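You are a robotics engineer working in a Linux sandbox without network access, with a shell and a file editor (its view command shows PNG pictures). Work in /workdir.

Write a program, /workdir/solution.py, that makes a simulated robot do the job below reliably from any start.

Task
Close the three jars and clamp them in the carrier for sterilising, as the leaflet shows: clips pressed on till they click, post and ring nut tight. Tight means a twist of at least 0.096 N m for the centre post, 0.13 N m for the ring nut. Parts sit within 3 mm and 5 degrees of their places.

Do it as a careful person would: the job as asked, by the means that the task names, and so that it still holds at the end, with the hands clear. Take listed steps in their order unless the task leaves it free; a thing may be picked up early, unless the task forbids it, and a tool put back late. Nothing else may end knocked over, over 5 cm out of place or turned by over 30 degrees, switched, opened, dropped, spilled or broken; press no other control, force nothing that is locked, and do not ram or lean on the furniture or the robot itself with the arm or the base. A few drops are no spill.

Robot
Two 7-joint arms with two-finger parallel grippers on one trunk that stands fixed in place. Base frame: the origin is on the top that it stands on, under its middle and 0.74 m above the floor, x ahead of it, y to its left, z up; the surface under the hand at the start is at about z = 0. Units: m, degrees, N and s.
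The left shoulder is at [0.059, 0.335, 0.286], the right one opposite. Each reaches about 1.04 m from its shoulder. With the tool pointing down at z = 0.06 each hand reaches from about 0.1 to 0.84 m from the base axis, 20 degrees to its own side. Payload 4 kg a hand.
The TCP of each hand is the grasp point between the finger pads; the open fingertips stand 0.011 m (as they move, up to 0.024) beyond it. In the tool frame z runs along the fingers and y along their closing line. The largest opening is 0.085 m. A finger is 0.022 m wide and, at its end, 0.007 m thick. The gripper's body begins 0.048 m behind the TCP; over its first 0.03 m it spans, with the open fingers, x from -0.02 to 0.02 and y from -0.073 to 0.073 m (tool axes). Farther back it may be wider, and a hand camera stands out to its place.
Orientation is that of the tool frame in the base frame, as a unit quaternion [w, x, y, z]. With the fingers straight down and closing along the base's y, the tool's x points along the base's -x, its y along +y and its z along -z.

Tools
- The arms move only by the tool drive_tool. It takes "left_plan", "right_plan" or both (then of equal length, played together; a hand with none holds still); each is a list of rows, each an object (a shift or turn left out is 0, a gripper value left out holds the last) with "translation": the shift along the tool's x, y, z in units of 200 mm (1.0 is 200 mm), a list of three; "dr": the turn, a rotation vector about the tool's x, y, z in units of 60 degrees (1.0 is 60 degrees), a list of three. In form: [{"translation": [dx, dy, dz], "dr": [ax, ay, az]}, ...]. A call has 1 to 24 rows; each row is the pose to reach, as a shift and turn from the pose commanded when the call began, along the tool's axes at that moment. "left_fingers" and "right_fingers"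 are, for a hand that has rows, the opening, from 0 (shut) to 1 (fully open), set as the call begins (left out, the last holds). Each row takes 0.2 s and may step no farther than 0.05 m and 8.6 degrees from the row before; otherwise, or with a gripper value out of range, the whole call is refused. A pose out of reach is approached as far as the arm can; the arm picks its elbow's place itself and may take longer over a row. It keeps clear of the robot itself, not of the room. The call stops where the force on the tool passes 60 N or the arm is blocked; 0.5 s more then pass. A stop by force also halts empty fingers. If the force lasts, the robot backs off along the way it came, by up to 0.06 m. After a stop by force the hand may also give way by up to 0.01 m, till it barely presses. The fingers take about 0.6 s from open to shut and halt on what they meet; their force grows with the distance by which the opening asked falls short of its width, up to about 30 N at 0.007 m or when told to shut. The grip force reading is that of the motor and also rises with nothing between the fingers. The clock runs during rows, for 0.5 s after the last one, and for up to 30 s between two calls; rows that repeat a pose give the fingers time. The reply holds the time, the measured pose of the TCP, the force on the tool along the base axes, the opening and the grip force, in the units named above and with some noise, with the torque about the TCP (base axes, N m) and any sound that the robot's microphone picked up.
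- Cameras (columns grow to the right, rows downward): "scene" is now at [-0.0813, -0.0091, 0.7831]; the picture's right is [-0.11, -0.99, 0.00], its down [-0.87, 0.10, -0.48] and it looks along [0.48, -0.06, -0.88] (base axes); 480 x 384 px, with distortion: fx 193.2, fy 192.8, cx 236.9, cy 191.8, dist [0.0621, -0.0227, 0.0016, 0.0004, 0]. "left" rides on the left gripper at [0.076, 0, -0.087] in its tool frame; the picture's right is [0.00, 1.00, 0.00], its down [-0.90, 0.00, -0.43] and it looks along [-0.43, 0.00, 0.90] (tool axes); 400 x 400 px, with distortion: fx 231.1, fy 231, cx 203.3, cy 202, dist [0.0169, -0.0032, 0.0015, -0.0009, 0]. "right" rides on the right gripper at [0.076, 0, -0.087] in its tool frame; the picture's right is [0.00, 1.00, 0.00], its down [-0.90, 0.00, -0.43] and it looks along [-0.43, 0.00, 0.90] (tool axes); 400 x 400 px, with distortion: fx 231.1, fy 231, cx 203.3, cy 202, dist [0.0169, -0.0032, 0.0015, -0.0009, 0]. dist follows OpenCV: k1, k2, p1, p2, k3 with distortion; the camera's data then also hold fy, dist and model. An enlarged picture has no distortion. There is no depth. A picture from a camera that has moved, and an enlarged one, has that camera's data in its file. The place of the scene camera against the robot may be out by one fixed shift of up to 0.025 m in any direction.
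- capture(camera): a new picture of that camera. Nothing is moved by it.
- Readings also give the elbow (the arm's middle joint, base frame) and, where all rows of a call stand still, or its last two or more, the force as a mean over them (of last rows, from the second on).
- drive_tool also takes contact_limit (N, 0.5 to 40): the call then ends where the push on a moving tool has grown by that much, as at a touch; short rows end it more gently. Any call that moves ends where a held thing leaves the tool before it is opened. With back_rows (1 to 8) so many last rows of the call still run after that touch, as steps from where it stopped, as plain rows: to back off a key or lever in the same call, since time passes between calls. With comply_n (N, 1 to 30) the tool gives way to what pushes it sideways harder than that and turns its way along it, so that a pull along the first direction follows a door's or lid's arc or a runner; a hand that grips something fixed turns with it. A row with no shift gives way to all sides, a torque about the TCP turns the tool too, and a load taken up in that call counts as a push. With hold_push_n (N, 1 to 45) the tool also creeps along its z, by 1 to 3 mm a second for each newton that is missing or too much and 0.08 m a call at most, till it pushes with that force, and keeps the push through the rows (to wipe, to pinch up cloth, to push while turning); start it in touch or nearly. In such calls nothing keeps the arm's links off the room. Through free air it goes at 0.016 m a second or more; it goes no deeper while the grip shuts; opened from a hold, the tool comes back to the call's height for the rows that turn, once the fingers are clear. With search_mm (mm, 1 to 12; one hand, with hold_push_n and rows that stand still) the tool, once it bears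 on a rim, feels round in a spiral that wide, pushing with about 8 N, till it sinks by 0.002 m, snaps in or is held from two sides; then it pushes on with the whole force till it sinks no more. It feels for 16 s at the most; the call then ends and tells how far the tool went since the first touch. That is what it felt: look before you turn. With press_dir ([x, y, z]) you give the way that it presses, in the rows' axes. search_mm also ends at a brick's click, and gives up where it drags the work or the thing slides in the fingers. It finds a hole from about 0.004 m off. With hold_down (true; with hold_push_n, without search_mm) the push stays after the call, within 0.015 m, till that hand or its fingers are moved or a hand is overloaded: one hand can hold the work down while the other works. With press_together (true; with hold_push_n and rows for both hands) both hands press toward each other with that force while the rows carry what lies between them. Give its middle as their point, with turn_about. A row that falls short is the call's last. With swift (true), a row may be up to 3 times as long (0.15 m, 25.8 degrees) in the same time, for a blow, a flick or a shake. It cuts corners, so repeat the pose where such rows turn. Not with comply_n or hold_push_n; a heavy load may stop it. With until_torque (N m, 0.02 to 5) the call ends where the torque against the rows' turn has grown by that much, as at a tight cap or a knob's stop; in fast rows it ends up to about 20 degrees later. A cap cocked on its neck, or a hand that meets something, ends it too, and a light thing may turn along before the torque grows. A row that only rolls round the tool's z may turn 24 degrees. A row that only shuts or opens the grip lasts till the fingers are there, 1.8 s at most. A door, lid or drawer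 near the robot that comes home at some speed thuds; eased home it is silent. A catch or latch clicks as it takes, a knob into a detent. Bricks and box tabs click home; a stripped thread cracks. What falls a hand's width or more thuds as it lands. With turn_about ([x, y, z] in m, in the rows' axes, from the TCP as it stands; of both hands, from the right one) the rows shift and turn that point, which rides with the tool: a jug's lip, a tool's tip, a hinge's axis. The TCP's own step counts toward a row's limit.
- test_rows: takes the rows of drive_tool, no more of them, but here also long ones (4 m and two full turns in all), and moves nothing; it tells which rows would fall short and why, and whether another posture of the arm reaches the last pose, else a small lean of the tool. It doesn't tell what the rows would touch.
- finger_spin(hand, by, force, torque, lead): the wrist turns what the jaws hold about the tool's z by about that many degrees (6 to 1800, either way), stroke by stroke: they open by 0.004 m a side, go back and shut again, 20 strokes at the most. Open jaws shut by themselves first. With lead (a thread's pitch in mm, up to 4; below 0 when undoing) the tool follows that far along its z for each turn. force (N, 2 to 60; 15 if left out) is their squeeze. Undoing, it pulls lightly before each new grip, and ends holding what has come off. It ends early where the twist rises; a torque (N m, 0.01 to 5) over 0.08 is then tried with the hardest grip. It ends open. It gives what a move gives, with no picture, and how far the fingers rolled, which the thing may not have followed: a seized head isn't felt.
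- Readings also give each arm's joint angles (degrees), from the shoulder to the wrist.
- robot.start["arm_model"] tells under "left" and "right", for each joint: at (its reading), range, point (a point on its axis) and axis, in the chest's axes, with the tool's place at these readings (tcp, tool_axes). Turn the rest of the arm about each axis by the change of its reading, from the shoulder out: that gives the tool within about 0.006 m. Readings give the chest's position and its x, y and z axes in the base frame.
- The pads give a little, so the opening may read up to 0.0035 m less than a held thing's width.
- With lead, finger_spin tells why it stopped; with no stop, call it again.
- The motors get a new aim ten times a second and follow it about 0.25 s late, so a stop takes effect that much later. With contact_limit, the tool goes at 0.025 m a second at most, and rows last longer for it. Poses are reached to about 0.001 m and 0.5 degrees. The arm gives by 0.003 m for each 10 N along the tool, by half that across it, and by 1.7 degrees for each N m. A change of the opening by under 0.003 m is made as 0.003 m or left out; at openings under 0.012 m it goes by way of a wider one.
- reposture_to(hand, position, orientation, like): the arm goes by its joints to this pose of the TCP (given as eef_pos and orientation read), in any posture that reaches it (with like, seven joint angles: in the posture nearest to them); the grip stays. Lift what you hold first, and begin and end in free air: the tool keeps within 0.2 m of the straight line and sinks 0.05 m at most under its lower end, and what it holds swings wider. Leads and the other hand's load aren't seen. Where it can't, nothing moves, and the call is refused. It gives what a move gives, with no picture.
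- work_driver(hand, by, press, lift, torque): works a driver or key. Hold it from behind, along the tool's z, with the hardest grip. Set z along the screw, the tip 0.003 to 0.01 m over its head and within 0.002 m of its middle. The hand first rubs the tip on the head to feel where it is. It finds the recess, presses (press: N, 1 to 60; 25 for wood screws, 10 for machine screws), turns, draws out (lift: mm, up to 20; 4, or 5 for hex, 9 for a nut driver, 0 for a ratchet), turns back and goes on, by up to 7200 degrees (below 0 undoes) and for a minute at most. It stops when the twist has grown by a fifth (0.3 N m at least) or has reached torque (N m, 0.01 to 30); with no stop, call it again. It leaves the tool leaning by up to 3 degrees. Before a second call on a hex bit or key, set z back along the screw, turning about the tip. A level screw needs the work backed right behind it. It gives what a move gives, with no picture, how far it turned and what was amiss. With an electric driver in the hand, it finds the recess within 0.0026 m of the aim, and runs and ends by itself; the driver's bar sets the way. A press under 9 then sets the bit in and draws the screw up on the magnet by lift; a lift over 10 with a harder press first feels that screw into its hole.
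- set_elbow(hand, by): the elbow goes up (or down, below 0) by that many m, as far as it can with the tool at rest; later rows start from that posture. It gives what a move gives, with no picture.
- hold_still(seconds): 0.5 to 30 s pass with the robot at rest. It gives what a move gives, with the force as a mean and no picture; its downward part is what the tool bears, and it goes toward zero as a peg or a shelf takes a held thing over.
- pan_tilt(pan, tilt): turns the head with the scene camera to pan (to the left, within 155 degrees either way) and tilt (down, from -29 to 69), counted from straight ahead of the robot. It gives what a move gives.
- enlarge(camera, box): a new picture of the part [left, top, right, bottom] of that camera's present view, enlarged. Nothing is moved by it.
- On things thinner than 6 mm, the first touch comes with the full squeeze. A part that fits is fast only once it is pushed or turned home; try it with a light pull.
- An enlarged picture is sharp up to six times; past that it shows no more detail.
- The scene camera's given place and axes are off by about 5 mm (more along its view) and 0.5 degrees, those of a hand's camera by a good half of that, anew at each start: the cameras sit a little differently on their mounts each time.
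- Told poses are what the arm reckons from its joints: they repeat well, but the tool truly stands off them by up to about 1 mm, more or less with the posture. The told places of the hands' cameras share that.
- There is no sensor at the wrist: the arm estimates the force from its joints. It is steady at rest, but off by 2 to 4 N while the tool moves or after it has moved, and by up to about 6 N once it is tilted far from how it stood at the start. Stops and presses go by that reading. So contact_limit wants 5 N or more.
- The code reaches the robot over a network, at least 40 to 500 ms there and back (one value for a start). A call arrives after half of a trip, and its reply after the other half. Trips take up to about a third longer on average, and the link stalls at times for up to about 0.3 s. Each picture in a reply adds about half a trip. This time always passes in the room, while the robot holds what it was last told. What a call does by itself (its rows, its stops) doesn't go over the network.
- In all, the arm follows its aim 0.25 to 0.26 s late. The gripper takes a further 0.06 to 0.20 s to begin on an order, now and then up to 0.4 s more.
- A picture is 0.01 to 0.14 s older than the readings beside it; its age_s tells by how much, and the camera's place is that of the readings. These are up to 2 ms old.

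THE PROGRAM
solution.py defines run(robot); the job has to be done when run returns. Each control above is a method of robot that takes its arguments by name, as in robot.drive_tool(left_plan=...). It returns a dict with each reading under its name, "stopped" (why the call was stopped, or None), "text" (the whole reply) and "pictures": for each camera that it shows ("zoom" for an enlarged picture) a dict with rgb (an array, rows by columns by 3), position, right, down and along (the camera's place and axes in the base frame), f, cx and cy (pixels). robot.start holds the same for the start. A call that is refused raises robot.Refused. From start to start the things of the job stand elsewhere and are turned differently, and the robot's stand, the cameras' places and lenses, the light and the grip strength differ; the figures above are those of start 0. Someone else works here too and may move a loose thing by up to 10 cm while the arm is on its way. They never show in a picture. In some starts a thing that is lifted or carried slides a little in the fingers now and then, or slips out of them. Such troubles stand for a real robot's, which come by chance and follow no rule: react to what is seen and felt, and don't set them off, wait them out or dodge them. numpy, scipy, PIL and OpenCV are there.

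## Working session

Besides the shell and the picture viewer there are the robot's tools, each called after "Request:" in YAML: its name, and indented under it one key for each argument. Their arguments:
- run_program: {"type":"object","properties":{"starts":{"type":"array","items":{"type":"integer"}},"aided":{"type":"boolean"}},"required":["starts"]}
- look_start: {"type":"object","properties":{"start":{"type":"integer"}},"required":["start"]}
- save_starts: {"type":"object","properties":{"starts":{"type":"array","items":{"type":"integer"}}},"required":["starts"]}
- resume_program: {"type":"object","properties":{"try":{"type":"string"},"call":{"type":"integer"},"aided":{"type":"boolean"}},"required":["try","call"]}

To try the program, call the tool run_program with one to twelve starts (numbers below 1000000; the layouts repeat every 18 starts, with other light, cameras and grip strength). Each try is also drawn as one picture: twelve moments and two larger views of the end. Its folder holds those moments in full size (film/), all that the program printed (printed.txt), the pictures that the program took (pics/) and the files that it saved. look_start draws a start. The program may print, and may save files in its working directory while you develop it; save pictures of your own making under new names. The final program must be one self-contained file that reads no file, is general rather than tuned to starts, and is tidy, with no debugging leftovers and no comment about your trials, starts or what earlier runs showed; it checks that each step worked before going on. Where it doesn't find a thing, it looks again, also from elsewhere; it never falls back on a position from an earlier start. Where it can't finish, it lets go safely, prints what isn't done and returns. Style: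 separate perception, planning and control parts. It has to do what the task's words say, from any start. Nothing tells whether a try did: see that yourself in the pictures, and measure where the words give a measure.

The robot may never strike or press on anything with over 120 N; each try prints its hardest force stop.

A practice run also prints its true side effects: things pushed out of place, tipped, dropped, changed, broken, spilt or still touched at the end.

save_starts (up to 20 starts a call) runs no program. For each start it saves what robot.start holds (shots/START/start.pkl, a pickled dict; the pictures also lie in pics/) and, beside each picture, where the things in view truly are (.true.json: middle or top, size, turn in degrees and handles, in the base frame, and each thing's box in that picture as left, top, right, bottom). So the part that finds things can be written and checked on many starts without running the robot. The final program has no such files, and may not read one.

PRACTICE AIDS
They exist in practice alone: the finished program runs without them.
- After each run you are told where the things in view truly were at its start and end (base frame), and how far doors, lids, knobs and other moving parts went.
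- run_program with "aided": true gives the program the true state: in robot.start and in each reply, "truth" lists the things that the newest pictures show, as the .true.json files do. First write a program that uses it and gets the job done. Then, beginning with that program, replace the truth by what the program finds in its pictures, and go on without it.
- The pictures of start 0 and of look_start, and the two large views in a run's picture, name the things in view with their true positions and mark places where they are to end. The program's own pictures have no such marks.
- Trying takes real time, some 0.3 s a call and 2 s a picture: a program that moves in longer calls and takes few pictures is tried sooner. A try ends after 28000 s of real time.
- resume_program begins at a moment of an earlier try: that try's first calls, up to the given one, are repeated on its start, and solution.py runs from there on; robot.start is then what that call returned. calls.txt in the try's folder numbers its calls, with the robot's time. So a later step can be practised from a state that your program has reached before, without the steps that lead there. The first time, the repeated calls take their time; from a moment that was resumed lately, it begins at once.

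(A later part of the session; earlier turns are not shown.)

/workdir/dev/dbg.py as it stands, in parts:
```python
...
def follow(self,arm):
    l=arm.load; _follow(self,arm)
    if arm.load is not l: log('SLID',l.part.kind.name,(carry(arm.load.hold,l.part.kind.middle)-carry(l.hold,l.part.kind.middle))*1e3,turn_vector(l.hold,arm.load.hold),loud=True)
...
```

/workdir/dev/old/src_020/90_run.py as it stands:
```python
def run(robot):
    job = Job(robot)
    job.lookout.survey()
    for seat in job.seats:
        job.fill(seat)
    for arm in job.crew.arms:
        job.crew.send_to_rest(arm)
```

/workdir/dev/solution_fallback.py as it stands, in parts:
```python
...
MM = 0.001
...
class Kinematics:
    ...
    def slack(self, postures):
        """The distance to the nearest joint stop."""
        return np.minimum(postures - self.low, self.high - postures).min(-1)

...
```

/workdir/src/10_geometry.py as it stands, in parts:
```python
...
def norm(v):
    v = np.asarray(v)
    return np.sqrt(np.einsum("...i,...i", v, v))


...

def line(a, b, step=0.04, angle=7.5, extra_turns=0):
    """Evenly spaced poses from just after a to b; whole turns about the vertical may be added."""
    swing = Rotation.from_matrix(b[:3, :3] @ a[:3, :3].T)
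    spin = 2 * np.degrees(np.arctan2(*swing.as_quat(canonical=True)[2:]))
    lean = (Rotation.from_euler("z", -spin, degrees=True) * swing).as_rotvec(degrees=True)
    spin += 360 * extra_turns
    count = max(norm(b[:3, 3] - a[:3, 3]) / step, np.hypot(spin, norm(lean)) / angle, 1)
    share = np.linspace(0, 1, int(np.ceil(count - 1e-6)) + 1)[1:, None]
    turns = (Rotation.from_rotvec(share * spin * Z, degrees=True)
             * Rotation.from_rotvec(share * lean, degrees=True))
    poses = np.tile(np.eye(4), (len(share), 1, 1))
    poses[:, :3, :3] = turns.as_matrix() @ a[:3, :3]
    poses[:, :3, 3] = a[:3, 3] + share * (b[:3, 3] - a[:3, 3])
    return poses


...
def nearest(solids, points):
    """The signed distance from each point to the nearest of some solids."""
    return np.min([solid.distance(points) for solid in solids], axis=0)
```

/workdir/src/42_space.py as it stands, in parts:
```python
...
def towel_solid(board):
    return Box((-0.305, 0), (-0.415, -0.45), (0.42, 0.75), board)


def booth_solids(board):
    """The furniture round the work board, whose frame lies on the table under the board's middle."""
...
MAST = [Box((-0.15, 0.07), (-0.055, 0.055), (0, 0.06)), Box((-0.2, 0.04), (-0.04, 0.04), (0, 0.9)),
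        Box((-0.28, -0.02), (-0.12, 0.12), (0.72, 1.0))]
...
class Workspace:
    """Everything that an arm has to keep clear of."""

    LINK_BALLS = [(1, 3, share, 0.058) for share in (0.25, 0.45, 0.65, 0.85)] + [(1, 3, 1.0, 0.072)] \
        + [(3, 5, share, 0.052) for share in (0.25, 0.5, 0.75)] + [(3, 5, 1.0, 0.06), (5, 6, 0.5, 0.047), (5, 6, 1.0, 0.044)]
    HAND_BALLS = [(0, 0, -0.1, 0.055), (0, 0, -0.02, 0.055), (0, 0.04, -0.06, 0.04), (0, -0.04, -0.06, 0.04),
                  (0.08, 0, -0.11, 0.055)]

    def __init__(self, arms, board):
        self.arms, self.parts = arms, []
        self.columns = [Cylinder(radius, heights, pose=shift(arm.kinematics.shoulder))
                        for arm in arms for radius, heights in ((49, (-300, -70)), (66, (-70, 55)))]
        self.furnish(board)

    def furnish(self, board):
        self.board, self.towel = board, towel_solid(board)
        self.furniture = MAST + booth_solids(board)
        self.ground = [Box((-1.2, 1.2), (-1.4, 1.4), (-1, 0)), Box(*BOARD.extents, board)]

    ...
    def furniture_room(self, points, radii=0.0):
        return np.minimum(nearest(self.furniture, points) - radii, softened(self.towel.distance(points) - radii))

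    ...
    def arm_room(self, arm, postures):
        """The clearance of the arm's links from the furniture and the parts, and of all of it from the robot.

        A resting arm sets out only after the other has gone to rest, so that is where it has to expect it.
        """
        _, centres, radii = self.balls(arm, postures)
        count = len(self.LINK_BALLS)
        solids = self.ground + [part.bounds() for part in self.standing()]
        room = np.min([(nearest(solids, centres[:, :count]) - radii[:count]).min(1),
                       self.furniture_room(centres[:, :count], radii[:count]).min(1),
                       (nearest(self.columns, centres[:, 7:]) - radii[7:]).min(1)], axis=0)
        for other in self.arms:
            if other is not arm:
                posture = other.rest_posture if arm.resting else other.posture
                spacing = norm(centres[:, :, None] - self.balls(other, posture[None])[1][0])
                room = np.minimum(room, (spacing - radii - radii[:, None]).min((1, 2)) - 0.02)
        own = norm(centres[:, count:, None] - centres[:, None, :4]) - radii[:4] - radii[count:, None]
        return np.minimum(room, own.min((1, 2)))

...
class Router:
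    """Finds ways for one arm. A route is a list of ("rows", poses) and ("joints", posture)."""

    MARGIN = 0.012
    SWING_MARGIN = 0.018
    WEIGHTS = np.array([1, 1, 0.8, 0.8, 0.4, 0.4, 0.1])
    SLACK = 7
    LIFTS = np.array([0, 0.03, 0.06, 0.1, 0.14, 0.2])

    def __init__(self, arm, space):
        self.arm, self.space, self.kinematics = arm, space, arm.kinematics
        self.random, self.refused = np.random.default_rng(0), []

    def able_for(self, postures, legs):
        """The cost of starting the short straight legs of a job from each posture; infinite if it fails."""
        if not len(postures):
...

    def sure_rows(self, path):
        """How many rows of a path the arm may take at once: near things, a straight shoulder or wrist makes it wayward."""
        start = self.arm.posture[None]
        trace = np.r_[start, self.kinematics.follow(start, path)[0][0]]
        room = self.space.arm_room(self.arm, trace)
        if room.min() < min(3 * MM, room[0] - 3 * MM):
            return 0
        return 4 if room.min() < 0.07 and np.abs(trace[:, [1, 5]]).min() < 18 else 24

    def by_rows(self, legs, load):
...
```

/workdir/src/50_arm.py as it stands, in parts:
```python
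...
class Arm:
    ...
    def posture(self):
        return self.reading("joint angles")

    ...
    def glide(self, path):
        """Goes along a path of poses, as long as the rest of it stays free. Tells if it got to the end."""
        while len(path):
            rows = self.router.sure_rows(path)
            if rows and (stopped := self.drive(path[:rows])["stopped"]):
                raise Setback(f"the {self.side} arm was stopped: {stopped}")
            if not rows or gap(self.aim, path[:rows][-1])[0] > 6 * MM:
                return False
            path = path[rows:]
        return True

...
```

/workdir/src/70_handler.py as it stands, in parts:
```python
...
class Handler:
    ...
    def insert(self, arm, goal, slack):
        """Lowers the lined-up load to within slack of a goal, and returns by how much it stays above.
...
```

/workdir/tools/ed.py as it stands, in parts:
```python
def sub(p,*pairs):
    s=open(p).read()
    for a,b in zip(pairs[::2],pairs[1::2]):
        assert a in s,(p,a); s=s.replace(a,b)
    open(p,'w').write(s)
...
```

```bash
cd /workdir; cat tools/ed.py; cat tools/pc2.py | head -40; cat tools/plancheck.py; ls tools; ls shots | tr '\n' ' '; nproc
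```

```text
def sub(p,*pairs):
    s=open(p).read()
    for a,b in zip(pairs[::2],pairs[1::2]):
        assert a in s,(p,a); s=s.replace(a,b)
    open(p,'w').write(s)
def between(p,a,b,new):
    s=open(p).read(); i=s.index(a); j=s.index(b,i+1) if b else len(s); open(p,'w').write(s[:i]+new+s[j:])
"""A planning scene in which all seats before a kind are filled."""
import sys; sys.path.insert(0,'/workdir/tools')
from plancheck import *
np.set_printoptions(precision=1,suppress=True,linewidth=200)
def setup(layout,kind,filled=0,src=None):
    board,poses=src or pickle.load(open(f'/workdir/runs/013_start{18+layout}/poses.pkl','rb'))
    m=mock.Mock(layout,G); crew=Crew(Link(m),board); sp=crew.space
    carrier=Part(CARRIER,board@CARRIER_ON_BOARD); carrier.fitted=True
    sp.parts=[carrier]+[Part(K[n],p) for n,p in poses]+[Part(STICKS,p) for n,p in poses if n=='seal']
    for arm in sorted(crew.arms,key=lambda a:a.side): crew.send_to_rest(arm)
    for seat in assembly(carrier):
        if seat.kind is kind:
            if not filled: return crew,sp,Planner(sp),seat
            filled-=1
        loose=sp.loose(seat.kind)
        if loose and seat.kind is not kind: sp.parts.remove(loose[0])
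        seat.part=Part(seat.kind,seat.poses()[0]); seat.part.fitted=True; sp.parts.append(seat.part)
def why(crew,pl,part,grips=None):
    sp=crew.space
    print('part',part.kind.name,pp(inverse(sp.board)@part.pose))
    part.pose=spun_level(part)
    for arm in crew.arms:
        for i,g in enumerate(grips or GRIPS[part.kind]):
            tool=part.pose@g.pose
            if pitch(tool)<65 and abs(tool[2,1])<0.6:
                room=pl.grip_room(part,g,tool); st=arm.router.stances(tool)
                if room>-0.002: print(' ',arm.side[0],i,'w%.0f pitch %.0f slope %.0f az %.0f room %.1f stances %d'%(g.width*1e3,pitch(tool),np.degrees(np.arcsin(tool[2,1])),bearing(-tool[:3,2]),room*1e3,len(st[0])),'cost %.0f'%st[1].min() if len(st[0]) else '',bool(pl.usable(arm,tool[None])[0]))
def limit(sp,part,g,tool):
    out=[]
    for w,tools in ((g.width,[tool,lifted(tool,0.02)]),(g.opening,[backed_off(tool,b) for b in (0,0.015,0.03,BACK_OFF)])):
        load=empty_hand(w); tools=np.array(tools); c=carry(tools,load.corners)
        for i,s in enumerate(sp.furniture+sp.ground):
            d=s.distance(c).min(0)+(0.002 if i>=len(sp.furniture) else -0.002); out.append((d.min(),'f%d/h%d'%(i,d.argmin()//8)))
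        for o in sp.standing([part]):
            out.append((nearest(load.solids,carry(inverse(tools)@o.pose,o.kind.surface)).min(),o.kind.name))
    d,n=min(out); return '%.1f %s'%(d*1e3,n)
def arm_limit(sp,arm,tool):
    P=arm.kinematics.postures(tool)
    if not len(P): return 'noIK'
    slack=arm.kinematics.slack(P); room=sp.arm_room(arm,P); ok=slack>8
"""Plans the moves for the parts as the pictures of run 013 show them, with a kinematic mock."""
import sys,time,pickle,os; sys.path.insert(0,'/workdir/tools')
from data import *
import mock
G=source('89'); globals().update({k:v for k,v in G.items() if not k.startswith('__')})
K={k.name:k for k in (POST,JAR,SEAL,LID,CLIP,HOLDER,NUT)}
HOOK=None
def parts_of(run):
    f=run+'/poses.pkl'
    if not os.path.exists(f):
        J=calibrated(G,run); out=[]
        for (tag,c),es in groups(J).items():
            fit=best_fit(K[tag],np.r_[c[:2],0.012 if tag=='seal' else 0.007],[e['pic'] for e in es])
            if clarity(fit)>PROOF: out.append((tag,fit.pose))
        pickle.dump((J['board'],out),open(f,'wb'))
    return pickle.load(open(f,'rb'))
def pp(pose): return '(%.0f,%.0f,%.0f|y%.0f t%.0f)'%(*(pose[:3,3]*1e3),bearing(pose[:3,0]),angle_between(pose[:3,2],Z))
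LAST=[]
_go=Arm.go
def go(self,*legs,**k): LAST[:]=[self.side,legs,k]; return _go(self,*legs,**k)
Arm.go=go
def simulate(start,board,poses,verbose=False):
    m=mock.Mock(start,G); crew=Crew(Link(m),board); sp=crew.space
    carrier=Part(CARRIER,board@CARRIER_ON_BOARD); carrier.fitted=True
    sp.parts=[carrier]+[Part(K[n],p) for n,p in poses]+[Part(STICKS,p) for n,p in poses if n=='seal']
    pl=Planner(sp); crew.send_to_rest(crew.arms[1])
    for seat in assembly(carrier):
        if os.environ.get('FROM') and list(K).index(seat.kind.name)<list(K).index(os.environ['FROM']):
            sp.parts=[p for p in sp.parts if p is not (sp.loose(seat.kind) or [None])[0]]
            seat.part=Part(seat.kind,seat.poses()[0]); seat.part.fitted=True; sp.parts.append(seat.part); continue
        for _ in range(5):
            t=time.time(); t0=m.t; s=''
            try:
                mv=pl.next_move(seat); t1=time.time(); arm=crew.call_on(mv.arm); part=mv.part; tool=part.pose@mv.grip.approach
                s=f'{arm.side[0]} {part.kind.name} {pp(inverse(board)@part.pose)} w{mv.grip.width*1e3:.0f}/{gap(mv.grip.pose,mv.grip.approach)[1]:.0f} room {pl.grip_room(part,mv.grip,tool)*1e3:.1f} pitch {pitch(tool):.0f}->{pitch(mv.goals[0]@mv.grip.pose):.0f} {"SEAT" if mv.seat else "DOWN"} {pp(inverse(board)@mv.goals[0])} cost {mv.cost:.0f}'
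                arm.set_opening(mv.grip.opening); legs=mv.way; arm.go(*legs); arm.move(backed_off(tool)); arm.move(tool); part.held=True; arm.load=Load(mv.grip.width,part,inverse(mv.grip.pose)); arm.move(lifted(tool,0.025))
                for i,goal in enumerate(mv.goals[:5]):
                    tool=goal@mv.grip.pose; h=seat.rise+0.016 if mv.seat else 0.02; way=(way_in(part.kind,goal) if mv.seat else [goal])@mv.grip.pose
                    try: arm.go(lifted(tool,h),*way,backed_off(way[-1])); break
                    except Unreachable: s+=' (retry)'
                else: raise Setback('no way with load '+s)
                arm.move(tool); part.held=False; arm.set_opening(mv.grip.opening); arm.move(backed_off(tool))
                part.pose=goal if mv.seat else come_to_rest(part.kind,goal)
                if verbose or not mv.seat or 'retry' in s or m.t-t0>25: print('  ',s,'cpu %.1f+%.1f sim %.0f'%(t1-t,time.time()-t1,m.t-t0))
            except Setback as e:
                print('   FAIL',seat.kind.name,e,s); 
                pickle.dump(dict(start=start,board=board,q=m.q,parts=[(p.kind.name,p.pose,p.held,p.lost,p.fitted) for p in sp.parts],arms=[(a.resting,a.rest_posture,a.load.opening,a.load.hold,a.load.part and sp.parts.index(a.load.part)) for a in crew.arms],last=LAST[:]),open(f'/tmp/fail_{start}_{seat.kind.name}.pkl','wb'))
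                if seat.kind is not LID: return
                seat.part=Part(seat.kind,seat.poses()[0]); break
            if mv.seat: part.fitted,seat.part=True,part; break
    print(start,'sim %.0f'%m.t)
if __name__=='__main__':
    for run in RUNS:
        s=int(run.split('start')[1])
        if len(sys.argv)>1 and str(s) not in sys.argv[1:]: continue
        board,poses=parts_of(run); simulate(s%18,board,poses,len(sys.argv)==2)
cam.py
data.py
ed.py
elbow.py
final.py
fitik.py
gripcheck.py
h2.py
hits.py
idents.py
lg.sh
lint.py
mock.py
mont.py
moved.py
pc2.py
plancheck.py
rank.py
red.py
red2.py
red3.py
red4.py
red5.py
red6.py
rl.py
sh.sh
sightcheck.py
sizes.py
st.py
t1.py
track.py
truths.py
viz.py
0 1 10 11 12 13 14 15 16 17 2 22 3 36 37 38 39 4 40 41 42 43 44 45 46 47 48 49 5 50 51 52 53 57 6 7 8 9 2
```

```bash
cd /workdir; cat src/60_lookout.py src/80_job.py src/90_run.py
```

```text
# ======================================================================================
# Control: looking for the parts
# ======================================================================================

WIDE_REACHES = (4 * MM, 3 * MM, 2 * MM, 1 * MM, 0.6 * MM, 0.4 * MM)
LOW_LEVEL = 0.8 * BOARD_TOP
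PROOF, LIKENESS = 0.72, 0.55
CLOSE, FAR = 0.255, 0.32


def find_board(link):
    """Roughly where the board lies, judged by the carrier as the head's camera shows it."""
    places = grid(ticks(0.2, 0.6, PATCH), ticks(-0.32, 0.24, PATCH), (BOARD_TOP,))
    for pan in (None, 0, -20, 20):
        if pan is not None:
            link.call("pan_tilt", pan=pan, tilt=60)
        camera = Camera(link.call("capture", camera="scene")["pictures"]["scene"])
        reply = link.call("enlarge", camera="scene", box=camera.window(np.eye(4), places.mean(0), 0.46))
        found = sightings(CARRIER, Scan([Picture(reply["pictures"]["zoom"], camera)], 4 * MM), places)
        if found and found[0][0] > 0.38:
            return shift(found[0][1][:3, 3] - CARRIER_ON_BOARD[:3, 3])
    raise Setback("the carrier is not to be seen")


def patches_round(point, reach, levels):
    across = ticks(-reach, reach, PATCH)
    return grid(point[0] + across, point[1] + across, levels)


def slide_axes(tool):
    """Axes in which a load slips: y is the closing line, and z leads down between the pads."""
    closing = tool[:3, 1]
    return frame(tool[:3, 3], closing, closing[2] * closing - Z)


def slips(tool, pose):
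    """Poses into which a load may have slipped: down between the pads, or turned about their closing line."""
    return ([shift(depth * MM * slide_axes(tool)[:3, 2]) @ pose for depth in (5, 10, 15, 20)]
            + [turned_about(pose, tool[:3, 3], tool[:3, 1], angle) for angle in (-24, -12, 12, 24)])


class Lookout:
    """Finds the parts with the hands' cameras and keeps their poses up to date."""

    TILES = [(0.19, 0.093), (0, 0.093), (-0.19, 0.093), (-0.19, 0.28), (0, 0.28), (0.19, 0.28)]
    FALSE_LEADS = 2

    def __init__(self, crew):
        self.crew, self.space = crew, crew.space
        self.carrier, self.carrier_checked = Part(CARRIER, self.space.board @ CARRIER_ON_BOARD), False
        self.carrier.fitted = self.carrier.lost = True
        self.space.parts.append(self.carrier)
        self.last_seen, self.inspected = {}, []

    def arm_for(self, point):
        return self.crew.call_on(self.space.arms_for(point)[0])

    def views(self, arm, target, radius, height, count, yaws=itertools.repeat(range(0, 360, 30))):
        """Pictures of a ball from directions far apart, as many of them as the arm can take."""
        pictures = []
        for _, choice in zip(range(count), yaws):
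            used = [unit(picture.pose[:3, 3] - target) for picture in pictures[-2:]]
            with contextlib.suppress(Setback):
                pictures.append(arm.view(target, radius, height, direction_cost=apart_from(used), yaws=choice))
        return pictures

    def blockers(self, point, without=()):
        """The solids of the parts that may hide a point."""
        return [solid for part in self.space.parts if not (part.lost or part in without)
                and norm(part.middle() - point) < part.kind.radius + 0.1 for solid in part.placed(part.kind.opaque)]

    def fit(self, part, pictures, ties, guess=None, **options):
        guess = part.pose if guess is None else guess
        return Fit(part.kind, guess, pictures, ties, blockers=self.blockers(part.middle(), [part]), **options)

    def find_carrier(self, arm):
        """Finds the carrier near where it was; what is fitted to it has gone along."""
        was = self.carrier.pose
        pictures = self.views(arm, was[:3, 3], 0.16, FAR, 2)
        for _, pose in sightings(CARRIER, Scan(pictures, 3 * MM), patches_round(was[:3, 3], 0.12, (BOARD_TOP,)))[:3]:
            pose = pose @ turn(Z, 120 * round(turn_vector(pose, was)[2] / 120))
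            fit = Fit(CARRIER, pose, pictures, STANDING, WIDE_REACHES)
            if fit.score > 0.2:
                for part in self.space.parts:
                    if part.fitted:
                        part.pose = fit.pose @ inverse(was) @ part.pose
                self.carrier.lost, self.carrier_checked = False, True
                return
        raise Setback("the carrier is not to be seen")

    def calibrate(self, arm):
        """Finds how the hand's camera truly sits, from views of the carrier from all sides."""
        if self.carrier.lost:
            self.find_carrier(arm)
        yaws = [[arm.sign * yaw + change for change in (0, 30, -30)] for yaw in (0, 90, 180, 270)]
        pictures = self.views(arm, self.carrier.middle(), 0.105, CLOSE, 4, yaws)
        fit = Fit(CARRIER, self.carrier.pose, pictures, leeway((5, 5, 0.01), (0.01, 0.01, 5)), WIDE_REACHES, calibrate=True)
        if fit.score < 0.3:
            arm.camera.error, self.carrier.lost = np.eye(4), True
            raise Setback("the carrier does not show clearly")
        self.carrier.pose, self.carrier_checked = fit.pose, False

    def tiles(self, arm):
        """Pictures that cover the arm's half of the table."""
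        pictures = []
        for x, y in self.TILES:
            target = carry(self.space.board, (x, arm.sign * y, 0.015))
            pictures += self.views(arm, target, 0.15, FAR, 1, [range(0, 360, 90)])
        if not pictures:
            raise Setback(f"the {arm.side} camera gets no view of the table")
        arm.camera.cast = colour_cast(pictures, self.space.board)
        return pictures

    def table_patches(self):
        return carry(self.space.board, grid(ticks(-0.24, 0.32, PATCH), ticks(-0.4, 0.4, PATCH), (LOW_LEVEL,)))

    def survey(self):
        """Measures the table and finds every part on it."""
        arms = sorted(self.crew.arms, key=lambda arm: norm(arm.tool[:2, 3] - self.carrier.pose[:2, 3]))
        persist(self.find_carrier, arms[0])
        self.space.furnish(self.carrier.pose @ inverse(CARRIER_ON_BOARD))
        pictures = []
        for arm in arms:
            persist(self.calibrate, persist(self.crew.call_on, arm))
            pictures += persist(self.tiles, arm)
        self.space.furnish(Fit(BOARD, self.carrier.pose @ inverse(CARRIER_ON_BOARD), pictures, STANDING).pose)
        with contextlib.suppress(Setback):
            self.comb(pictures, self.table_patches(), 14)

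    def missing(self, kind):
        return STOCK[kind] - sum(part.kind is kind and not part.lost for part in self.space.parts)

    def vacant(self, kind, pose):
        """Whether a part could lie at a pose: in the booth, and not inside something else."""
        points, middle = carry(pose, kind.outline), carry(pose, kind.middle)
        room = np.minimum(nearest(self.space.solids() + self.space.columns, points), self.space.furniture_room(points))
        return (self.space.in_booth(middle) and (room < -1.5 * MM).mean() < 0.15
                and all(norm(part.middle() - middle) > 0.012 for part in self.space.loose(*STOCK)))

    def comb(self, pictures, places, visits):
        """Looks for the missing parts: where pictures from afar seem to show them, then at the likeliest places."""
        leads = self.follow_leads(Scan(pictures, 2.5 * MM), places)
        places = [place for place in places if self.space.in_booth(place) and self.space.furniture_room(place) > 0.01]
        for kind in filter(self.missing, STOCK):
            for place in sorted(places, key=lambda place: -self.promise(kind, place, leads[kind]))[:visits]:
                if self.missing(kind):
                    self.inspect(kind, place)

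    def comb_table(self):
        if any(map(self.missing, STOCK)):
            arms = self.space.arms_for(self.carrier.middle())
            pictures = [picture for arm in arms for picture in self.tiles(self.crew.call_on(arm))]
            self.comb(pictures, self.table_patches(), 14)

    def follow_leads(self, scan, places):
        """Examines the likeliest sightings of the missing parts from close by; returns all sightings of each kind."""
        leads, queues, nominees = {}, {}, []

        def nominate(kind):
            pose = next(queues[kind], None)
            if pose is not None:
                nominees.append(Part(kind, pose))
                self.space.parts.append(nominees[-1])
                scan.blank(nominees[-1])

        for part in self.space.standing():
            scan.blank(part)
        for kind in filter(self.missing, STOCK):
            leads[kind] = sightings(kind, scan, places)
            poses = filter(functools.partial(self.vacant, kind), (pose for _, pose in leads[kind]))
            queues[kind] = itertools.islice(poses, self.missing(kind) + self.FALSE_LEADS)
            for _ in range(self.missing(kind)):
                nominate(kind)
        while nominees:
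            hand = self.crew.at_work().tool[:3, 3]
            part = min(nominees, key=lambda part: norm(part.middle() - hand)
                       + self.space.arms_for(part.middle())[0].resting)
            nominees.remove(part)
            if not self.examine(part):
                nominate(part.kind)
        return leads

    def promise(self, kind, place, leads):
        """How likely a part lies round a place: by the sightings there, by where it or its like was, by past visits."""
        ratings = [rating for rating, pose in leads if norm((carry(pose, kind.middle) - place)[:2]) < 0.6 * PATCH]
        hints = [self.last_seen[kind]] if kind in self.last_seen else [part.middle() for part in self.space.loose(kind)]
        visits = sum(norm(place - other) < PATCH / 2 for other in self.inspected)
        return max(ratings, default=0.1) - min((norm((hint - place)[:2]) for hint in hints), default=0) - 0.3 * visits

    def inspect(self, kind, place):
        """Searches one patch from close by, also for a part that leans or lies on something."""
        self.inspected.append(place)
        levels = [2, 9, 16, 23] + [88, 95, 102] * any(
            part.fitted and part.kind is JAR and norm((part.middle() - place)[:2]) < PATCH for part in self.space.parts)
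        pictures = self.close_views(place + 0.015 * Z, PATCH)
        scan = Scan(pictures, 2 * MM)
        for part in self.space.loose(*STOCK):
            scan.blank(part)
        found = sightings(kind, scan, grid(place[:1], place[1:2], np.array(levels) * MM), (0, 13, 26))
        for pose in itertools.islice(filter(functools.partial(self.vacant, kind), (pose for _, pose in found)), 2):
            part = Part(kind, pose)
            fit = self.identify(part, pictures)
            if clarity(fit) > LIKENESS and self.missing(kind):
                self.space.parts.append(Part(kind, fit.pose))
                self.examine(self.space.parts[-1])

    def close_views(self, point, radius):
        for arm in self.space.arms_for(point):
            with contextlib.suppress(Setback):
                pictures = self.views(self.crew.call_on(arm), point, radius, CLOSE, 3)
                if len(pictures) > 1:
                    return pictures
        return []

    def identify(self, part, pictures):
        point = np.r_[part.middle()[:2], max(part.foot(), 0.012 if part.kind is SEAL else 0.005)]
        return best_fit(part.kind, point, pictures, self.blockers(point, [part]))

    def measure(self, part):
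        """A part's pose as it shows from close by, or None if it does not show near where it was."""
        pictures = self.close_views(part.middle(), part.kind.radius + 0.015)
        fit = self.identify(part, pictures) if pictures else None
        return fit.pose if fit and clarity(fit) >= PROOF else None

    def examine(self, part):
        """Measures a part anew, and tells whether it is there; if not, it is struck off."""
        kind, pose = part.kind, self.measure(part)
        if pose is None or any(other.kind is kind and difference(kind, other.pose, pose) < 4 * MM
                               for other in self.space.standing([part])):
            self.space.parts.remove(part)
            return False
        part.pose, part.lost = self.space.settled(kind, pose), False
        on_sticks = kind is SEAL and part.tilt() < 1 and abs(part.foot() - BOARD_TOP - STICK_HEIGHT) < 1 * MM
        if on_sticks and all(norm(sticks.middle() - part.middle()) > 0.04 for sticks in self.space.loose(STICKS)):
            self.space.parts.append(Part(STICKS, part.pose))
        return True

    def find_again(self, kind):
        """Looks for the lost parts where they were, then round there, then all over the table; one of a kind is needed."""
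        if self.carrier.lost:
            self.find_carrier(self.arm_for(self.carrier.middle()))
        lost = [part for part in self.space.parts if part.lost]
        for part in lost:
            part.pose = self.space.landing(part.kind, part.pose)
        gone = [part for part in lost if not self.examine(part)]
        for part in gone:
            if self.missing(part.kind):
                self.last_seen[part.kind] = point = np.r_[part.middle()[:2], 0.015]
                pictures = self.views(self.arm_for(point), point, 0.15, FAR, 2)
                self.comb(pictures, patches_round(point, 0.12, (LOW_LEVEL,)), 6)
        if gone or not self.space.loose(kind):
            self.comb_table()
        if not self.space.loose(kind):
            raise Setback(f"no {kind.name} is to be seen")

    def doubt(self, point):
        """Has the loose parts round a point looked for again."""
        for part in self.space.loose(*STOCK):
            part.lost = norm(part.middle() - point) < 0.16

    def glance(self, part, picture):
        """Fits a part to one picture; returns the fit and the part's pose, whose height one picture does not tell."""
        fit = self.fit(part, [picture], NUDGED)
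        return fit, lifted(fit.pose, part.pose[2, 3] - fit.pose[2, 3])

    def confirm(self, arm, part):
        """Checks, from where the hand is, that a part still lies where it did, and brings its pose up to date."""
        fit, pose = self.glance(part, arm.shoot(part.middle(), part.kind.radius + 0.01))
        distance, angle = gap(part.pose, pose)
        if clarity(fit) < LIKENESS or distance > 4 * MM or angle > 5:
            part.lost = True
            raise Setback(f"the {part.kind.name} is not where it was")
        part.pose = pose

    def sight(self, arm, part):
        """Measures a part of the assembly from where the hand is. If it does not show, the carrier is in doubt."""
        fit, pose = self.glance(part, arm.shoot(part.middle(), part.kind.radius + 0.005))
        checked, self.carrier_checked = self.carrier_checked, False
        if fit.score > 0.25:
            part.pose = pose
        elif not checked:
            self.carrier.lost = True
            raise Setback("the carrier is not where it was")

    def fit_load(self, arm, picture, guess):
        return self.fit(arm.load.part, [picture], leeway((1.5, 0.3, 10), (1, 6, 1), slide_axes(arm.tool)), guess)

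    def measure_hold(self, arm, part, width):
        """Measures a part that the fingers have closed on, while its support still tells its height and lean."""
        picture = arm.shoot(part.middle(), part.kind.radius + 0.01)
        part.pose, part.held = self.glance(part, picture)[1], True
        arm.load = Load(width, part, inverse(arm.tool) @ part.pose, part.pose)
        fit = self.fit_load(arm, picture, part.pose)
        arm.load.seen, arm.load.clarity = inverse(arm.tool) @ fit.pose, clarity(fit)

    def follow_hold(self, arm):
        """Where the load has clearly moved in the picture, moves its hold by as much."""
        load, part = arm.load, arm.load.part
        picture = arm.shoot(part.middle(), part.kind.radius + 0.015)
        still = self.fit(part, [picture], leeway(0.1, 0.1), arm.tool @ load.seen, reaches=Fit.REACHES[-1:])
        slid = self.fit_load(arm, picture, still.guess)
        if clarity(slid) < 0.75 * load.clarity:
            slid = max([slid] + [self.fit_load(arm, picture, guess) for guess in slips(arm.tool, still.guess)], key=clarity)
        if clarity(slid) > max(1.2 * clarity(still), LIKENESS):
            seen = inverse(arm.tool) @ slid.pose
            arm.load = load.slid(seen)
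            part.pose = arm.tool @ arm.load.hold

    def check_seat(self, part):
        """Makes sure that a part which has just been let go lies as it should; in doubt, it is looked at from all sides."""
        fit = self.fit(part, [self.crew.at_work().shoot(part.middle(), part.kind.radius + 0.01)], leeway(4, 6))
        distance, angle = gap(part.pose, fit.pose)
        if fit.score < 0.3 or distance > 5 * MM or angle > 3.5:
            pose = self.measure(part)
            if pose is None or difference(part.kind, part.pose, pose) > 4 * MM:
                raise Setback(f"the {part.kind.name} does not lie as it should")


# ======================================================================================
# Control: the job
# ======================================================================================

POST_TORQUE, NUT_TORQUE = 0.18, 0.3
THREAD_PITCH, POST_THREAD, NUT_THREAD = 1.25 * MM, 5 * MM, 7.5 * MM
SEAL_PUSHES, CLIP_PUSHES = (15, 30), (15, 25, 35, 45)


class Fitter:
    """Fits a part that hangs lined up over its seat, each kind in its own way, and makes sure that it is home."""

    def __init__(self, handler):
        self.handler, self.lookout = handler, handler.lookout

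    def fit(self, move):
        arm, part, seat = move.arm, move.part, move.seat
        goal = self.handler.line_up(move)
        ways = {POST: self.screw_post, SEAL: self.roll_seal, LID: self.seat_lid, CLIP: self.press_clip, NUT: self.screw_nut}
        ways.get(part.kind, self.slip_on)(arm, goal)
        self.handler.let_go(arm, move.grip.opening)
        part.pose, part.fitted = goal, True
        try:
            if part.kind is SEAL:
                self.press_seal(part)
            if part.kind in (JAR, SEAL, HOLDER):
                self.lookout.check_seat(part)
        except Setback:
            part.fitted, part.lost = False, True
            raise
        seat.part = part

    def slip_on(self, arm, goal):
        self.handler.insert(arm, goal, 3 * MM)

    def roll_seal(self, arm, goal):
        way = way_in(SEAL, goal) @ inverse(arm.load.hold)
        arm.move(way[0], step=5 * MM)
        if arm.drive(polyline(way, step=2.5 * MM, angle=2.5), contact_limit=20)["stopped"]:
            raise Setback("the seal catches on the jar's neck")

    def press_seal(self, seal):
        """A seal clings to the neck and stays askew, so the fingertips press it down twice, crosswise."""
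        if not any(max(self.handler.press(seal, grips, push) for grips in SEAL_PRESSES) < 2 * MM for push in SEAL_PUSHES):
            raise Setback("the seal does not go down")

    def seat_lid(self, arm, goal):
        if self.handler.insert(arm, goal, 5 * MM) > 1.5 * MM and self.handler.lower(arm, goal, 15) > 3 * MM:
            raise Setback("the lid does not come down on its seal")

    def press_clip(self, arm, goal):
        clicks = arm.link.clicks
        self.handler.insert(arm, goal, 6 * MM)
        for push in CLIP_PUSHES:
            if arm.link.clicks == clicks:
                arm.stay(6, hold_push_n=push)
        if arm.link.clicks == clicks:
            raise Setback("the clip does not click")

    def start_thread(self, arm, goal, thread):
        """Sets the load on its stud, with the tool along it."""
        self.handler.insert(arm, goal, thread + 4 * MM)
        load, tool = arm.load, arm.aim
        if pitch(tool) > 1.5 or norm(load.hold[:2, 3]) > 2 * MM:
            arm.stay(1, opening=load.opening + 0.012)
            arm.move(frame(np.r_[load.part.pose[:2, 3], tool[2, 3]], tool[:3, 1], -Z), step=2 * MM, settle=1)
            arm.load = Load(load.opening, load.part, inverse(arm.tool) @ load.part.pose, load.origin)

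    @staticmethod
    def tighten(stroke, thread):
        """Makes strokes, telling each how far there is still to turn, till the twist ends three in a row.

        Returns the angle, and whether that came at the thread's end.
        """
        turned, stops, full = 0, 0, 360 * thread / THREAD_PITCH
        while stops < 3 and turned < full + 720:
            angle, stopped = stroke(0 if stops else full - turned)
            turned += max(angle, 5)
            stops = stops + 1 if stopped and angle < 10 else int(stopped)
        return turned, stops == 3 and turned > full - 540

    def screw_post(self, arm, goal):
        self.start_thread(arm, goal, POST_THREAD)
        turned, tight = self.tighten(lambda _: arm.spin(720, THREAD_PITCH, torque=POST_TORQUE), POST_THREAD)
        if not tight:
            while turned > -360 and not arm.holds(arm.load.opening):
                turned -= max(abs(arm.spin(-720, THREAD_PITCH)[0]), 90)
            arm.close_on(arm.load.opening)
            raise Setback("the post does not screw down")

    @staticmethod
    def turn_nut(arm, axis, angle, step, torque):
        """Takes a fresh hold of the nut's ring, half a turn back if the wrist needs that, and turns it by up to angle.

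        Returns how far it turned, and whether the twist ended that.
        """
        way = np.sign(angle)
        if arm.kinematics.roll_room(arm.posture, way) < 100:
            arm.stay(1, opening=0.05)
            arm.wind(axis, -180 * way, 7.5)
        else:
            arm.stay(1, opening=0.016)
        if not arm.close_on(arm.load.opening):
            raise Setback("the fingers did not close on the nut's ring")
        before, angle = arm.tool, way * np.clip(arm.kinematics.roll_room(arm.posture, way) - 15, 30, abs(angle))
        stopped = arm.wind(axis, angle, step, THREAD_PITCH, until_torque=torque)["stopped"]
        return gap(before, arm.tool)[1], bool(stopped)

    def screw_nut(self, arm, goal):
        """Runs the nut down in long strokes, and does the last half turn slowly, so that its twist is felt in time."""
        def stroke(left):
            if left > 210:
                return self.turn_nut(arm, axis, min(left - 170, 170), 7.1, 1.5 * NUT_TORQUE)
            return self.turn_nut(arm, axis, 54, 2.25, NUT_TORQUE)

        self.start_thread(arm, goal, NUT_THREAD)
        axis = arm.load.part.pose[:3, 3]
        turned, tight = self.tighten(stroke, NUT_THREAD)
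        if not tight:
            while turned > -180:
                turned -= max(self.turn_nut(arm, axis, -170, 7.1, 1.0)[0], 30)
            raise Setback("the nut does not screw down")


class Job:
    """Fills the seats one after the other, and recovers from what goes wrong."""

    MOVES, DEAD_ENDS = 12, 3

    def __init__(self, robot):
        self.link = Link(robot)
        self.crew = Crew(self.link, find_board(self.link))
        self.lookout, self.planner = Lookout(self.crew), Planner(self.crew.space)
        self.handler = Handler(self.crew, self.lookout)
        self.fitter, self.seats = Fitter(self.handler), assembly(self.lookout.carrier)

    def next_move(self, seat):
        """Plans a move; where there is none, the parts in question are marked to be measured anew."""
        self.lookout.find_again(seat.kind)
        try:
            return self.planner.next_move(seat)
        except Unreachable:
            for part in self.crew.space.loose(seat.kind):
                part.lost = True
            raise

    def make(self, move):
        try:
            self.handler.pick(move)
            if move.seat:
                self.fitter.fit(move)
            else:
                self.handler.set_down(move.arm, move.goals)
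        except Setback as setback:
            print(f"Setback: {setback}.")
            self.planner.shun(move)
            self.handler.clear_hand(move.arm)

    def fill(self, seat):
        for _ in range(self.MOVES):
            self.make(persist(self.next_move, seat, tries=self.DEAD_ENDS))
            if seat.part:
                return
        raise Setback(f"the {seat.kind.name} could not be fitted")

    def do(self):
        self.lookout.survey()
        for seat in self.seats:
            self.fill(seat)

    def wind_up(self):
        """Leaves both hands empty and out of the way."""
        for arm in self.crew.arms:
            with contextlib.suppress(Setback):
                self.handler.clear_hand(arm)
                self.crew.send_to_rest(arm)

    def undone(self):
        return [seat.kind.name for seat in self.seats if not seat.part]


def run(robot):
    try:
        job = Job(robot)
    except Setback as setback:
        print(f"Nothing is done: {setback}.")
        return
    try:
        job.do()
    except Exception as trouble:
        print(f"Giving up: {trouble}.")
    job.wind_up()
    print(f"Not fitted: {', '.join(job.undone())}." if job.undone() else "The jars are closed and clamped.")
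```

```bash
cd /workdir; cp -r src /tmp/src_025; cat > /tmp/e.py <<'E'
import sys; sys.path.insert(0,'/workdir/tools')
from ed import *
sub('src/42_space.py',
'''                  (0.08, 0, -0.11, 0.055)]

    def __init__(self, arms, board):''','''                  (0.08, 0, -0.11, 0.055)]
    UPPER_ARM, ELBOW_SWAY = 5, 0.018

    def __init__(self, arms, board):''',
'''        self.board, self.towel = board, towel_solid(board)
        self.furniture = MAST + booth_solids(board)
''','''        self.board, self.towel, self.booth = board, towel_solid(board), booth_solids(board)
        self.furniture = MAST + self.booth
''',
'''        A resting arm sets out only after the other has gone to rest, so that is where it has to expect it.
''','''        The arm picks its elbow's place itself, so the upper arm is given more room in the booth.
        A resting arm sets out only after the other has gone to rest, so that is where it has to expect it.
''',
'''        count = len(self.LINK_BALLS)
''','''        count, upper = len(self.LINK_BALLS), self.UPPER_ARM
''',
'''                       self.furniture_room(centres[:, :count], radii[:count]).min(1),
''','''                       self.furniture_room(centres[:, :count], radii[:count]).min(1),
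                       (nearest(self.booth, centres[:, :upper]) - radii[:upper]).min(1) - self.ELBOW_SWAY,
''',
'''    def sure_rows(self, path):
        """How many rows of a path the arm may take at once: near things, a straight shoulder or wrist makes it wayward."""
        start = self.arm.posture[None]
        trace = np.r_[start, self.kinematics.follow(start, path)[0][0]]
        room = self.space.arm_room(self.arm, trace)
        if room.min() < min(3 * MM, room[0] - 3 * MM):
            return 0
        return 4 if room.min() < 0.07 and np.abs(trace[:, [1, 5]]).min() < 18 else 24
''','''    def trace(self, path):
        """The postures of the arm on a path, from the present one on."""
        start = self.arm.posture[None]
        return np.r_[start, self.kinematics.follow(start, path)[0][0]]

    def paced(self, path):
        """A path with further rows wherever a joint could not keep up, for then the elbow would stray."""
        counts = np.ceil(np.abs(np.diff(self.trace(path), axis=0)).max(1) / self.JOINT_STEP)
        return np.concatenate([line(a, b, rows=count) for a, b, count in zip([self.arm.aim, *path], path, counts)])

    def sure_rows(self, path):
        """How many rows of a path the arm may take at once.

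        Near things they are few where it is wayward: by a joint's stop, or with a straight shoulder or wrist.
        """
        trace = self.trace(path)
        room = self.space.arm_room(self.arm, trace)
        if room.min() < min(3 * MM, room[0] - 3 * MM):
            return 0
        wayward = np.abs(trace[:, [1, 5]]).min() < 18 or self.kinematics.slack(trace).min() < 18
        return 5 if room.min() < 0.05 and wayward else 24
''',
'''    SLACK = 7
''','''    SLACK, JOINT_STEP = 7, 9
''')
sub('src/10_geometry.py',
'''def line(a, b, step=0.04, angle=7.5, extra_turns=0):
    """Evenly spaced poses from just after a to b; whole turns about the vertical may be added."""''',
'''def line(a, b, step=0.04, angle=7.5, extra_turns=0, rows=1):
    """At least so many rows of evenly spaced poses from just after a to b; turns about the vertical may be added."""''',
"np.hypot(spin, norm(lean)) / angle, 1)","np.hypot(spin, norm(lean)) / angle, rows, 1)")
sub('src/50_arm.py',
'''        while len(path):
            rows = self.router.sure_rows(path)''','''        while len(path):
            path = self.router.paced(path)
            rows = self.router.sure_rows(path)''')
E
python /tmp/e.py; cat tools/mock.py | head -60; cat build.sh; cat src/44_views.py
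```

```text
"""Kinematic stand-in for the robot: python3 tools/mock.py START"""
import pickle,sys,time,numpy as np
from scipy.spatial.transform import Rotation
class Mock:
    class Refused(Exception): pass
    def __init__(s,start,G,verbose=False):
        s.G=G; s.start=pickle.load(open(f'/workdir/shots/{start}/start.pkl','rb')); s.t=0; s.verbose=verbose; s.calls=0
        import json
        import truths; s.start['truth']=truths.things(start)
        s.k={h:G['Kinematics'](s.start['arm_model'][h],G['shift'](s.start['chest position'])) for h in('left','right')}
        s.q={h:np.array(s.start[h+'_joint angles']) for h in s.k}; s.open={h:0.085 for h in s.k}
        s.aim={h:s.k[h].forward(s.q[h][None])[0][0] for h in s.k}
    def reply(s,dt):
        s.t+=dt; s.calls+=1; r={'stopped':None,'text':'','time_s':round(s.t,1),'pictures':{},'truth':s.start['truth']}
        for h in s.k:
            T=s.k[h].forward(s.q[h][None])[0][0]
            r.update({h+'_eef_pos':T[:3,3].round(4).tolist(),h+'_orientation':np.roll(Rotation.from_matrix(T[:3,:3]).as_quat(),1).round(3).tolist(),h+'_joint angles':s.q[h].round(1).tolist(),h+'_opening':s.open[h],h+'_wrist_force':[0,0,0],h+'_moment':[0,0,0],h+'_gripper_force':0})
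        return r
    def drive_tool(s,**k):
        for h in s.k:
            if h+'_plan' in k:
                rows=k[h+'_plan']; assert 1<=len(rows)<=24; prev=s.aim[h]; A=prev
                for row in rows:
                    T=A@s.G['twist'](np.r_[np.array(row['translation'])*0.2,np.radians(np.array(row['dr'])*60)])
                    d,a=s.G['gap'](prev,T)
                    if d>0.05 or a>8.6: raise s.Refused(f'step {d} {a}')
                    for _ in range(4): s.q[h]=s.k[h].nudge(s.q[h][None],T)[0][0]
                    if s.k[h].slack(s.q[h])<0: print('MOCK joint limit',h,s.q[h].round())
                    prev=T
                s.aim[h]=prev
                if h+'_fingers' in k: s.open[h]=k[h+'_fingers']*0.085
                if s.verbose: print('   drive',h,len(rows),s.q[h].round())
        return s.reply(0.8+0.2*len(rows))
    def reposture_to(s,hand,position,orientation,like):
        d=np.abs(s.q[hand]-like).max(); s.q[hand]=np.array(like); s.aim[hand]=s.k[hand].forward(s.q[hand][None])[0][0]
        if s.verbose: print('   swing',hand,s.q[hand].round())
        return s.reply(1+d/19)
    def enlarge(s,camera,box):
        d=dict(s.start['pictures'][camera])
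        if camera!='scene':
            G=s.G; T0=s.k[camera].forward(np.array([s.start[camera+'_joint angles']]))[0][0]
            C=s.k[camera].forward(s.q[camera][None])[0][0]@np.linalg.inv(T0)@G['frame'](d['position'],d['down'],d['along'])
            d.update(position=C[:3,3],right=C[:3,0],down=C[:3,1],along=C[:3,2])
        s.t+=0.4; return {'pictures':{'zoom':d},'truth':s.start['truth']}
    def __getattr__(s,n): return lambda **k: s.reply(0.5)
if __name__=='__main__':
    G={}; exec(compile(open('/workdir/solution.py').read(),'solution.py','exec'),G)
    m=Mock(int(sys.argv[1]),G,len(sys.argv)>2); t=time.time(); G['run'](m); print('MOCK done: cpu %.1f sim %.0f calls %d'%(time.time()-t,m.t,m.calls))
#!/bin/bash
# build.sh [experiment file [state.pkl]]: without one, the final program
cd /workdir
if [ -n "$1" ]; then cat $(ls src/*.py | grep -v 90_) dev/dbg.py "$1" > solution.py; else cat src/*.py > solution.py; fi
if [ -n "$2" ]; then echo "BLOB='$(base64 -w0 $2)'" >> solution.py; fi
python3 -m py_compile solution.py && rm -rf __pycache__
# ======================================================================================
# Planning: views
# ======================================================================================

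def slanted(azimuth, tilt):
    """The direction that leans from the vertical by tilt, towards azimuth."""
    return np.cos(np.radians(tilt)) * Z + np.sin(np.radians(tilt)) * heading(azimuth)


DIRECTIONS = np.array([Z] + [slanted(azimuth, tilt) for tilt, step in ((14, 45), (28, 30), (42, 30))
                             for azimuth in range(0, 360, step)])


def from_above(directions):
    return 5 * angle_between(directions, Z)


def apart_from(used):
    """A cost of viewing directions that prefers those far from the ones already used."""
    def cost(directions):
        return 7 * np.maximum(0, 48 - angle_between(directions[:, None], np.array(used)).min(1))
    return cost if len(used) else from_above


def view_poses(arm, target, radius, height, direction_cost=from_above, yaws=range(0, 360, 30)):
    """Tool poses from which the camera, a height above a ball, sees it clear of the fingers, the best first."""
    half = np.degrees(np.arctan(radius / height))
    aims = [turn(X, -up) @ turn(Y, -aside) @ inverse(arm.camera.mount)
            for up in {min(25, 39 - half), max(half - 5, 0)} for aside in ((0, 17, -17) if half < 20 else (0,))]
    space = arm.router.space
    others = [solid for part in space.standing() if norm(part.middle() - target) > 0.03
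              for solid in part.placed(part.kind.solids)]
    rim = target + 0.5 * radius * np.array([X, Y, -X, -Y, 0 * Z])
    blocked = [hidden(rim, target + height / direction[2] * direction, others, 0.2).mean() for direction in DIRECTIONS]
    poses, costs = [], []
    for direction, cost in zip(DIRECTIONS, direction_cost(DIRECTIONS) + 200 * np.array(blocked)):
        for yaw in yaws:
            poses += [frame(target + height / direction[2] * direction, heading(yaw), -direction) @ aim for aim in aims]
            costs += [cost] * len(aims)
    poses = np.array(poses)
    costs = np.array(costs) + 1.5 * np.maximum(0, angle_between(poses[:, :3, 2], -Z) - 20)
    order = np.argsort(costs + 0.7 * turns_between(poses, arm.aim) + 100 * norm(poses[:, :3, 3] - arm.aim[:3, 3]))
    possible = (arm.kinematics.within_reach(poses) & space.in_booth(poses[:, :3, 3])
                & (arm.load.lowest(poses) > space.clutter() + 0.015))
    order = order[possible[order]]
    for batch in np.array_split(order, len(order) // 30 + 1):
        batch = batch[space.hand_room(poses[batch], arm.load) > 0.02] if len(batch) else batch
        efforts = np.array([easiest(arm.router.stances(pose), arm.posture)[0] for pose in poses[batch]])
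        ranked = np.argsort(0.7 * efforts + costs[batch])[:3]
        yield from (poses[batch[index]] for index in ranked if np.isfinite(efforts[index]))
```

```bash
cd /workdir/tools; export OMP_NUM_THREADS=1; cat data.py | head -30; cat truths.py | head -30; cat elbow.py | head -30; ls ../runs | head -60 | tr '\n' ' '
```

```text
"""Loads the pictures of a look-only run as Picture objects."""
import json,glob,re,sys,numpy as np
from PIL import Image
def source(upto='99'):
    G={}
    for f in sorted(glob.glob('/workdir/src/*.py')):
        if f.split('/')[-1][:2]<=upto: exec(compile(open(f).read(),f,'exec'),G)
    return G
def read(f):
    d=json.load(open(f.replace('.png','.json'))); d['rgb']=np.array(Image.open(f).convert('RGB')); return d
def load(G,run):
    J=json.load(open(run+'/log.json')); files=sorted(glob.glob(run+'/pics/*zoom.png'))
    assert len(files)==len(J['log']),(run,len(files),len(J['log']))
    cams={s:G['Camera'](read(f'{run}/pics/000_{s}.png')) for s in('left','right','scene')}
    for s in('left','right'): cams[s].mount=np.array(J['mounts'][s])
    for f,e in zip(files,J['log']):
        e['file']=f; d=read(f); e['pic']=G['Picture'](d,cams[e['side']],G['frame'](d['position'],d['down'],d['along'])@np.linalg.inv(cams[e['side']].mount),G['hand_solids'](e['opening']) if 'opening' in e else ())
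    J['cams']=cams; J['board']=np.array(J['board'])
    return J
RUNS=sorted(r for r in glob.glob('/workdir/runs/01[34]_start*') if glob.glob(r+'/log.json'))
def truth_pose(G,t):
    """pose of an untilted or flat-lying part from its truth entry (None if not determined)"""
    shift,turn,Z,X=G['shift'],G['turn'],G['Z'],G['X']; n=t['name'].split()[-1]; c=np.array(t['centre'])
    if t['tilt']==0:
        z={'seal':0.018}.get(n,0.01 if t['foot_top_z'][0]>0.005 else 0)
        if n=='holder':
            R=turn(Z,t['yaw']-90); return shift(c[0],c[1],z)@R@shift(*HOLDER_OFF,0)
        return shift(c[0],c[1],z)@turn(Z,t['yaw']-90 if n=='seal' else t['yaw'])
    if n=='clip' and t['tilt']==90: return shift(c[0],c[1],0.017)@turn(Z,t['yaw'])@turn(X,90)@shift(0,0,-0.02)
HOLDER_OFF=(-0.0128,0)
"""All things per layout, merged over the pictures of the saved starts."""
import json,glob,numpy as np
def things(start):
    out=[]
    for f in sorted(glob.glob(f'/workdir/shots/{start%18}/pics/*.true.json')):
        for t in json.load(open(f))['things']:
            if not any(o['name']==t['name'] and np.allclose(o['centre'],t['centre'],atol=0.002) for o in out): out.append(t)
    return out
if __name__=='__main__':
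    from collections import Counter
    for s in range(18): print(s,dict(Counter(t['name'].split()[-1] for t in things(s))))
from rl import *
def moves(run):
    f=open(rd(run)+'/moves.pkl','rb'); out=[]
    while True:
        try: out.append(pickle.load(f))
        except EOFError: return out
def kin(run,side):
    s=pickle.load(open('/workdir/shots/%s/start.pkl'%run.split('start')[-1],'rb'))
    return Kinematics(s['arm_model'][side],frame(s['chest position'],*s['chest axes'][1:]))
def drives(run,least=1):
    ks={s:kin(run,s) for s in('left','right')}
    for n,name,k,b,a in moves(run):
        if name!='drive_tool' or a.get('stopped'): continue
        side='left' if 'left_plan' in k else 'right'; K_=ks[side]
        q0,q1=np.array(b[side+'_joint angles']),np.array(a[side+'_joint angles'])
        if np.abs(q1-q0).max()<least: continue
        A=K_.forward(q0[None])[0][0]
        path=np.array([A@twist(np.r_[np.array(r['translation'])*0.2,np.radians(np.array(r['dr'])*60)]) for r in k[side+'_plan']])
        yield n,side,K_,q0,q1,path
if __name__=='__main__':
    for run in sys.argv[1:]:
        for n,side,K_,q0,q1,path in drives(run,8):
            q=K_.follow(q0[None],path)[0][0,-1]; e=[K_.forward(x[None])[1][0,3] for x in(q0,q,q1)]
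            if norm(e[1]-e[2])>0.012: print(run[4:],n,side[0],len(path),'q0',q0.round().astype(int),'real',q1.round().astype(int),'err',(q1-q).round().astype(int),'elbow err',((e[2]-e[1])*1e3).round())
002_start1 003_start0 004_start0 005_start0 006_start0 006_start1 006_start13 006_start5 007_start0 008_start0 009_start0 010_start0 011_start0 012_start0 013_start18 013_start19 013_start20 013_start21 013_start22 013_start23 013_start24 013_start25 013_start26 015_start0 015_start4 016_start0 017_start0 017_start1 017_start2 017_start4 017_start6 017_start8 018_start0 019_start0 020_start0 020_start4 021_start11 021_start14 021_start4 021_start9 022_start11 022_start14 022_start4 022_start9 023_start1 023_start10 023_start2 023_start3 023_start4 023_start5 023_start6 023_start7 023_start8 024_start7 025_start54 025_start55 025_start61 025_start63 025_start65 025_start66 
```

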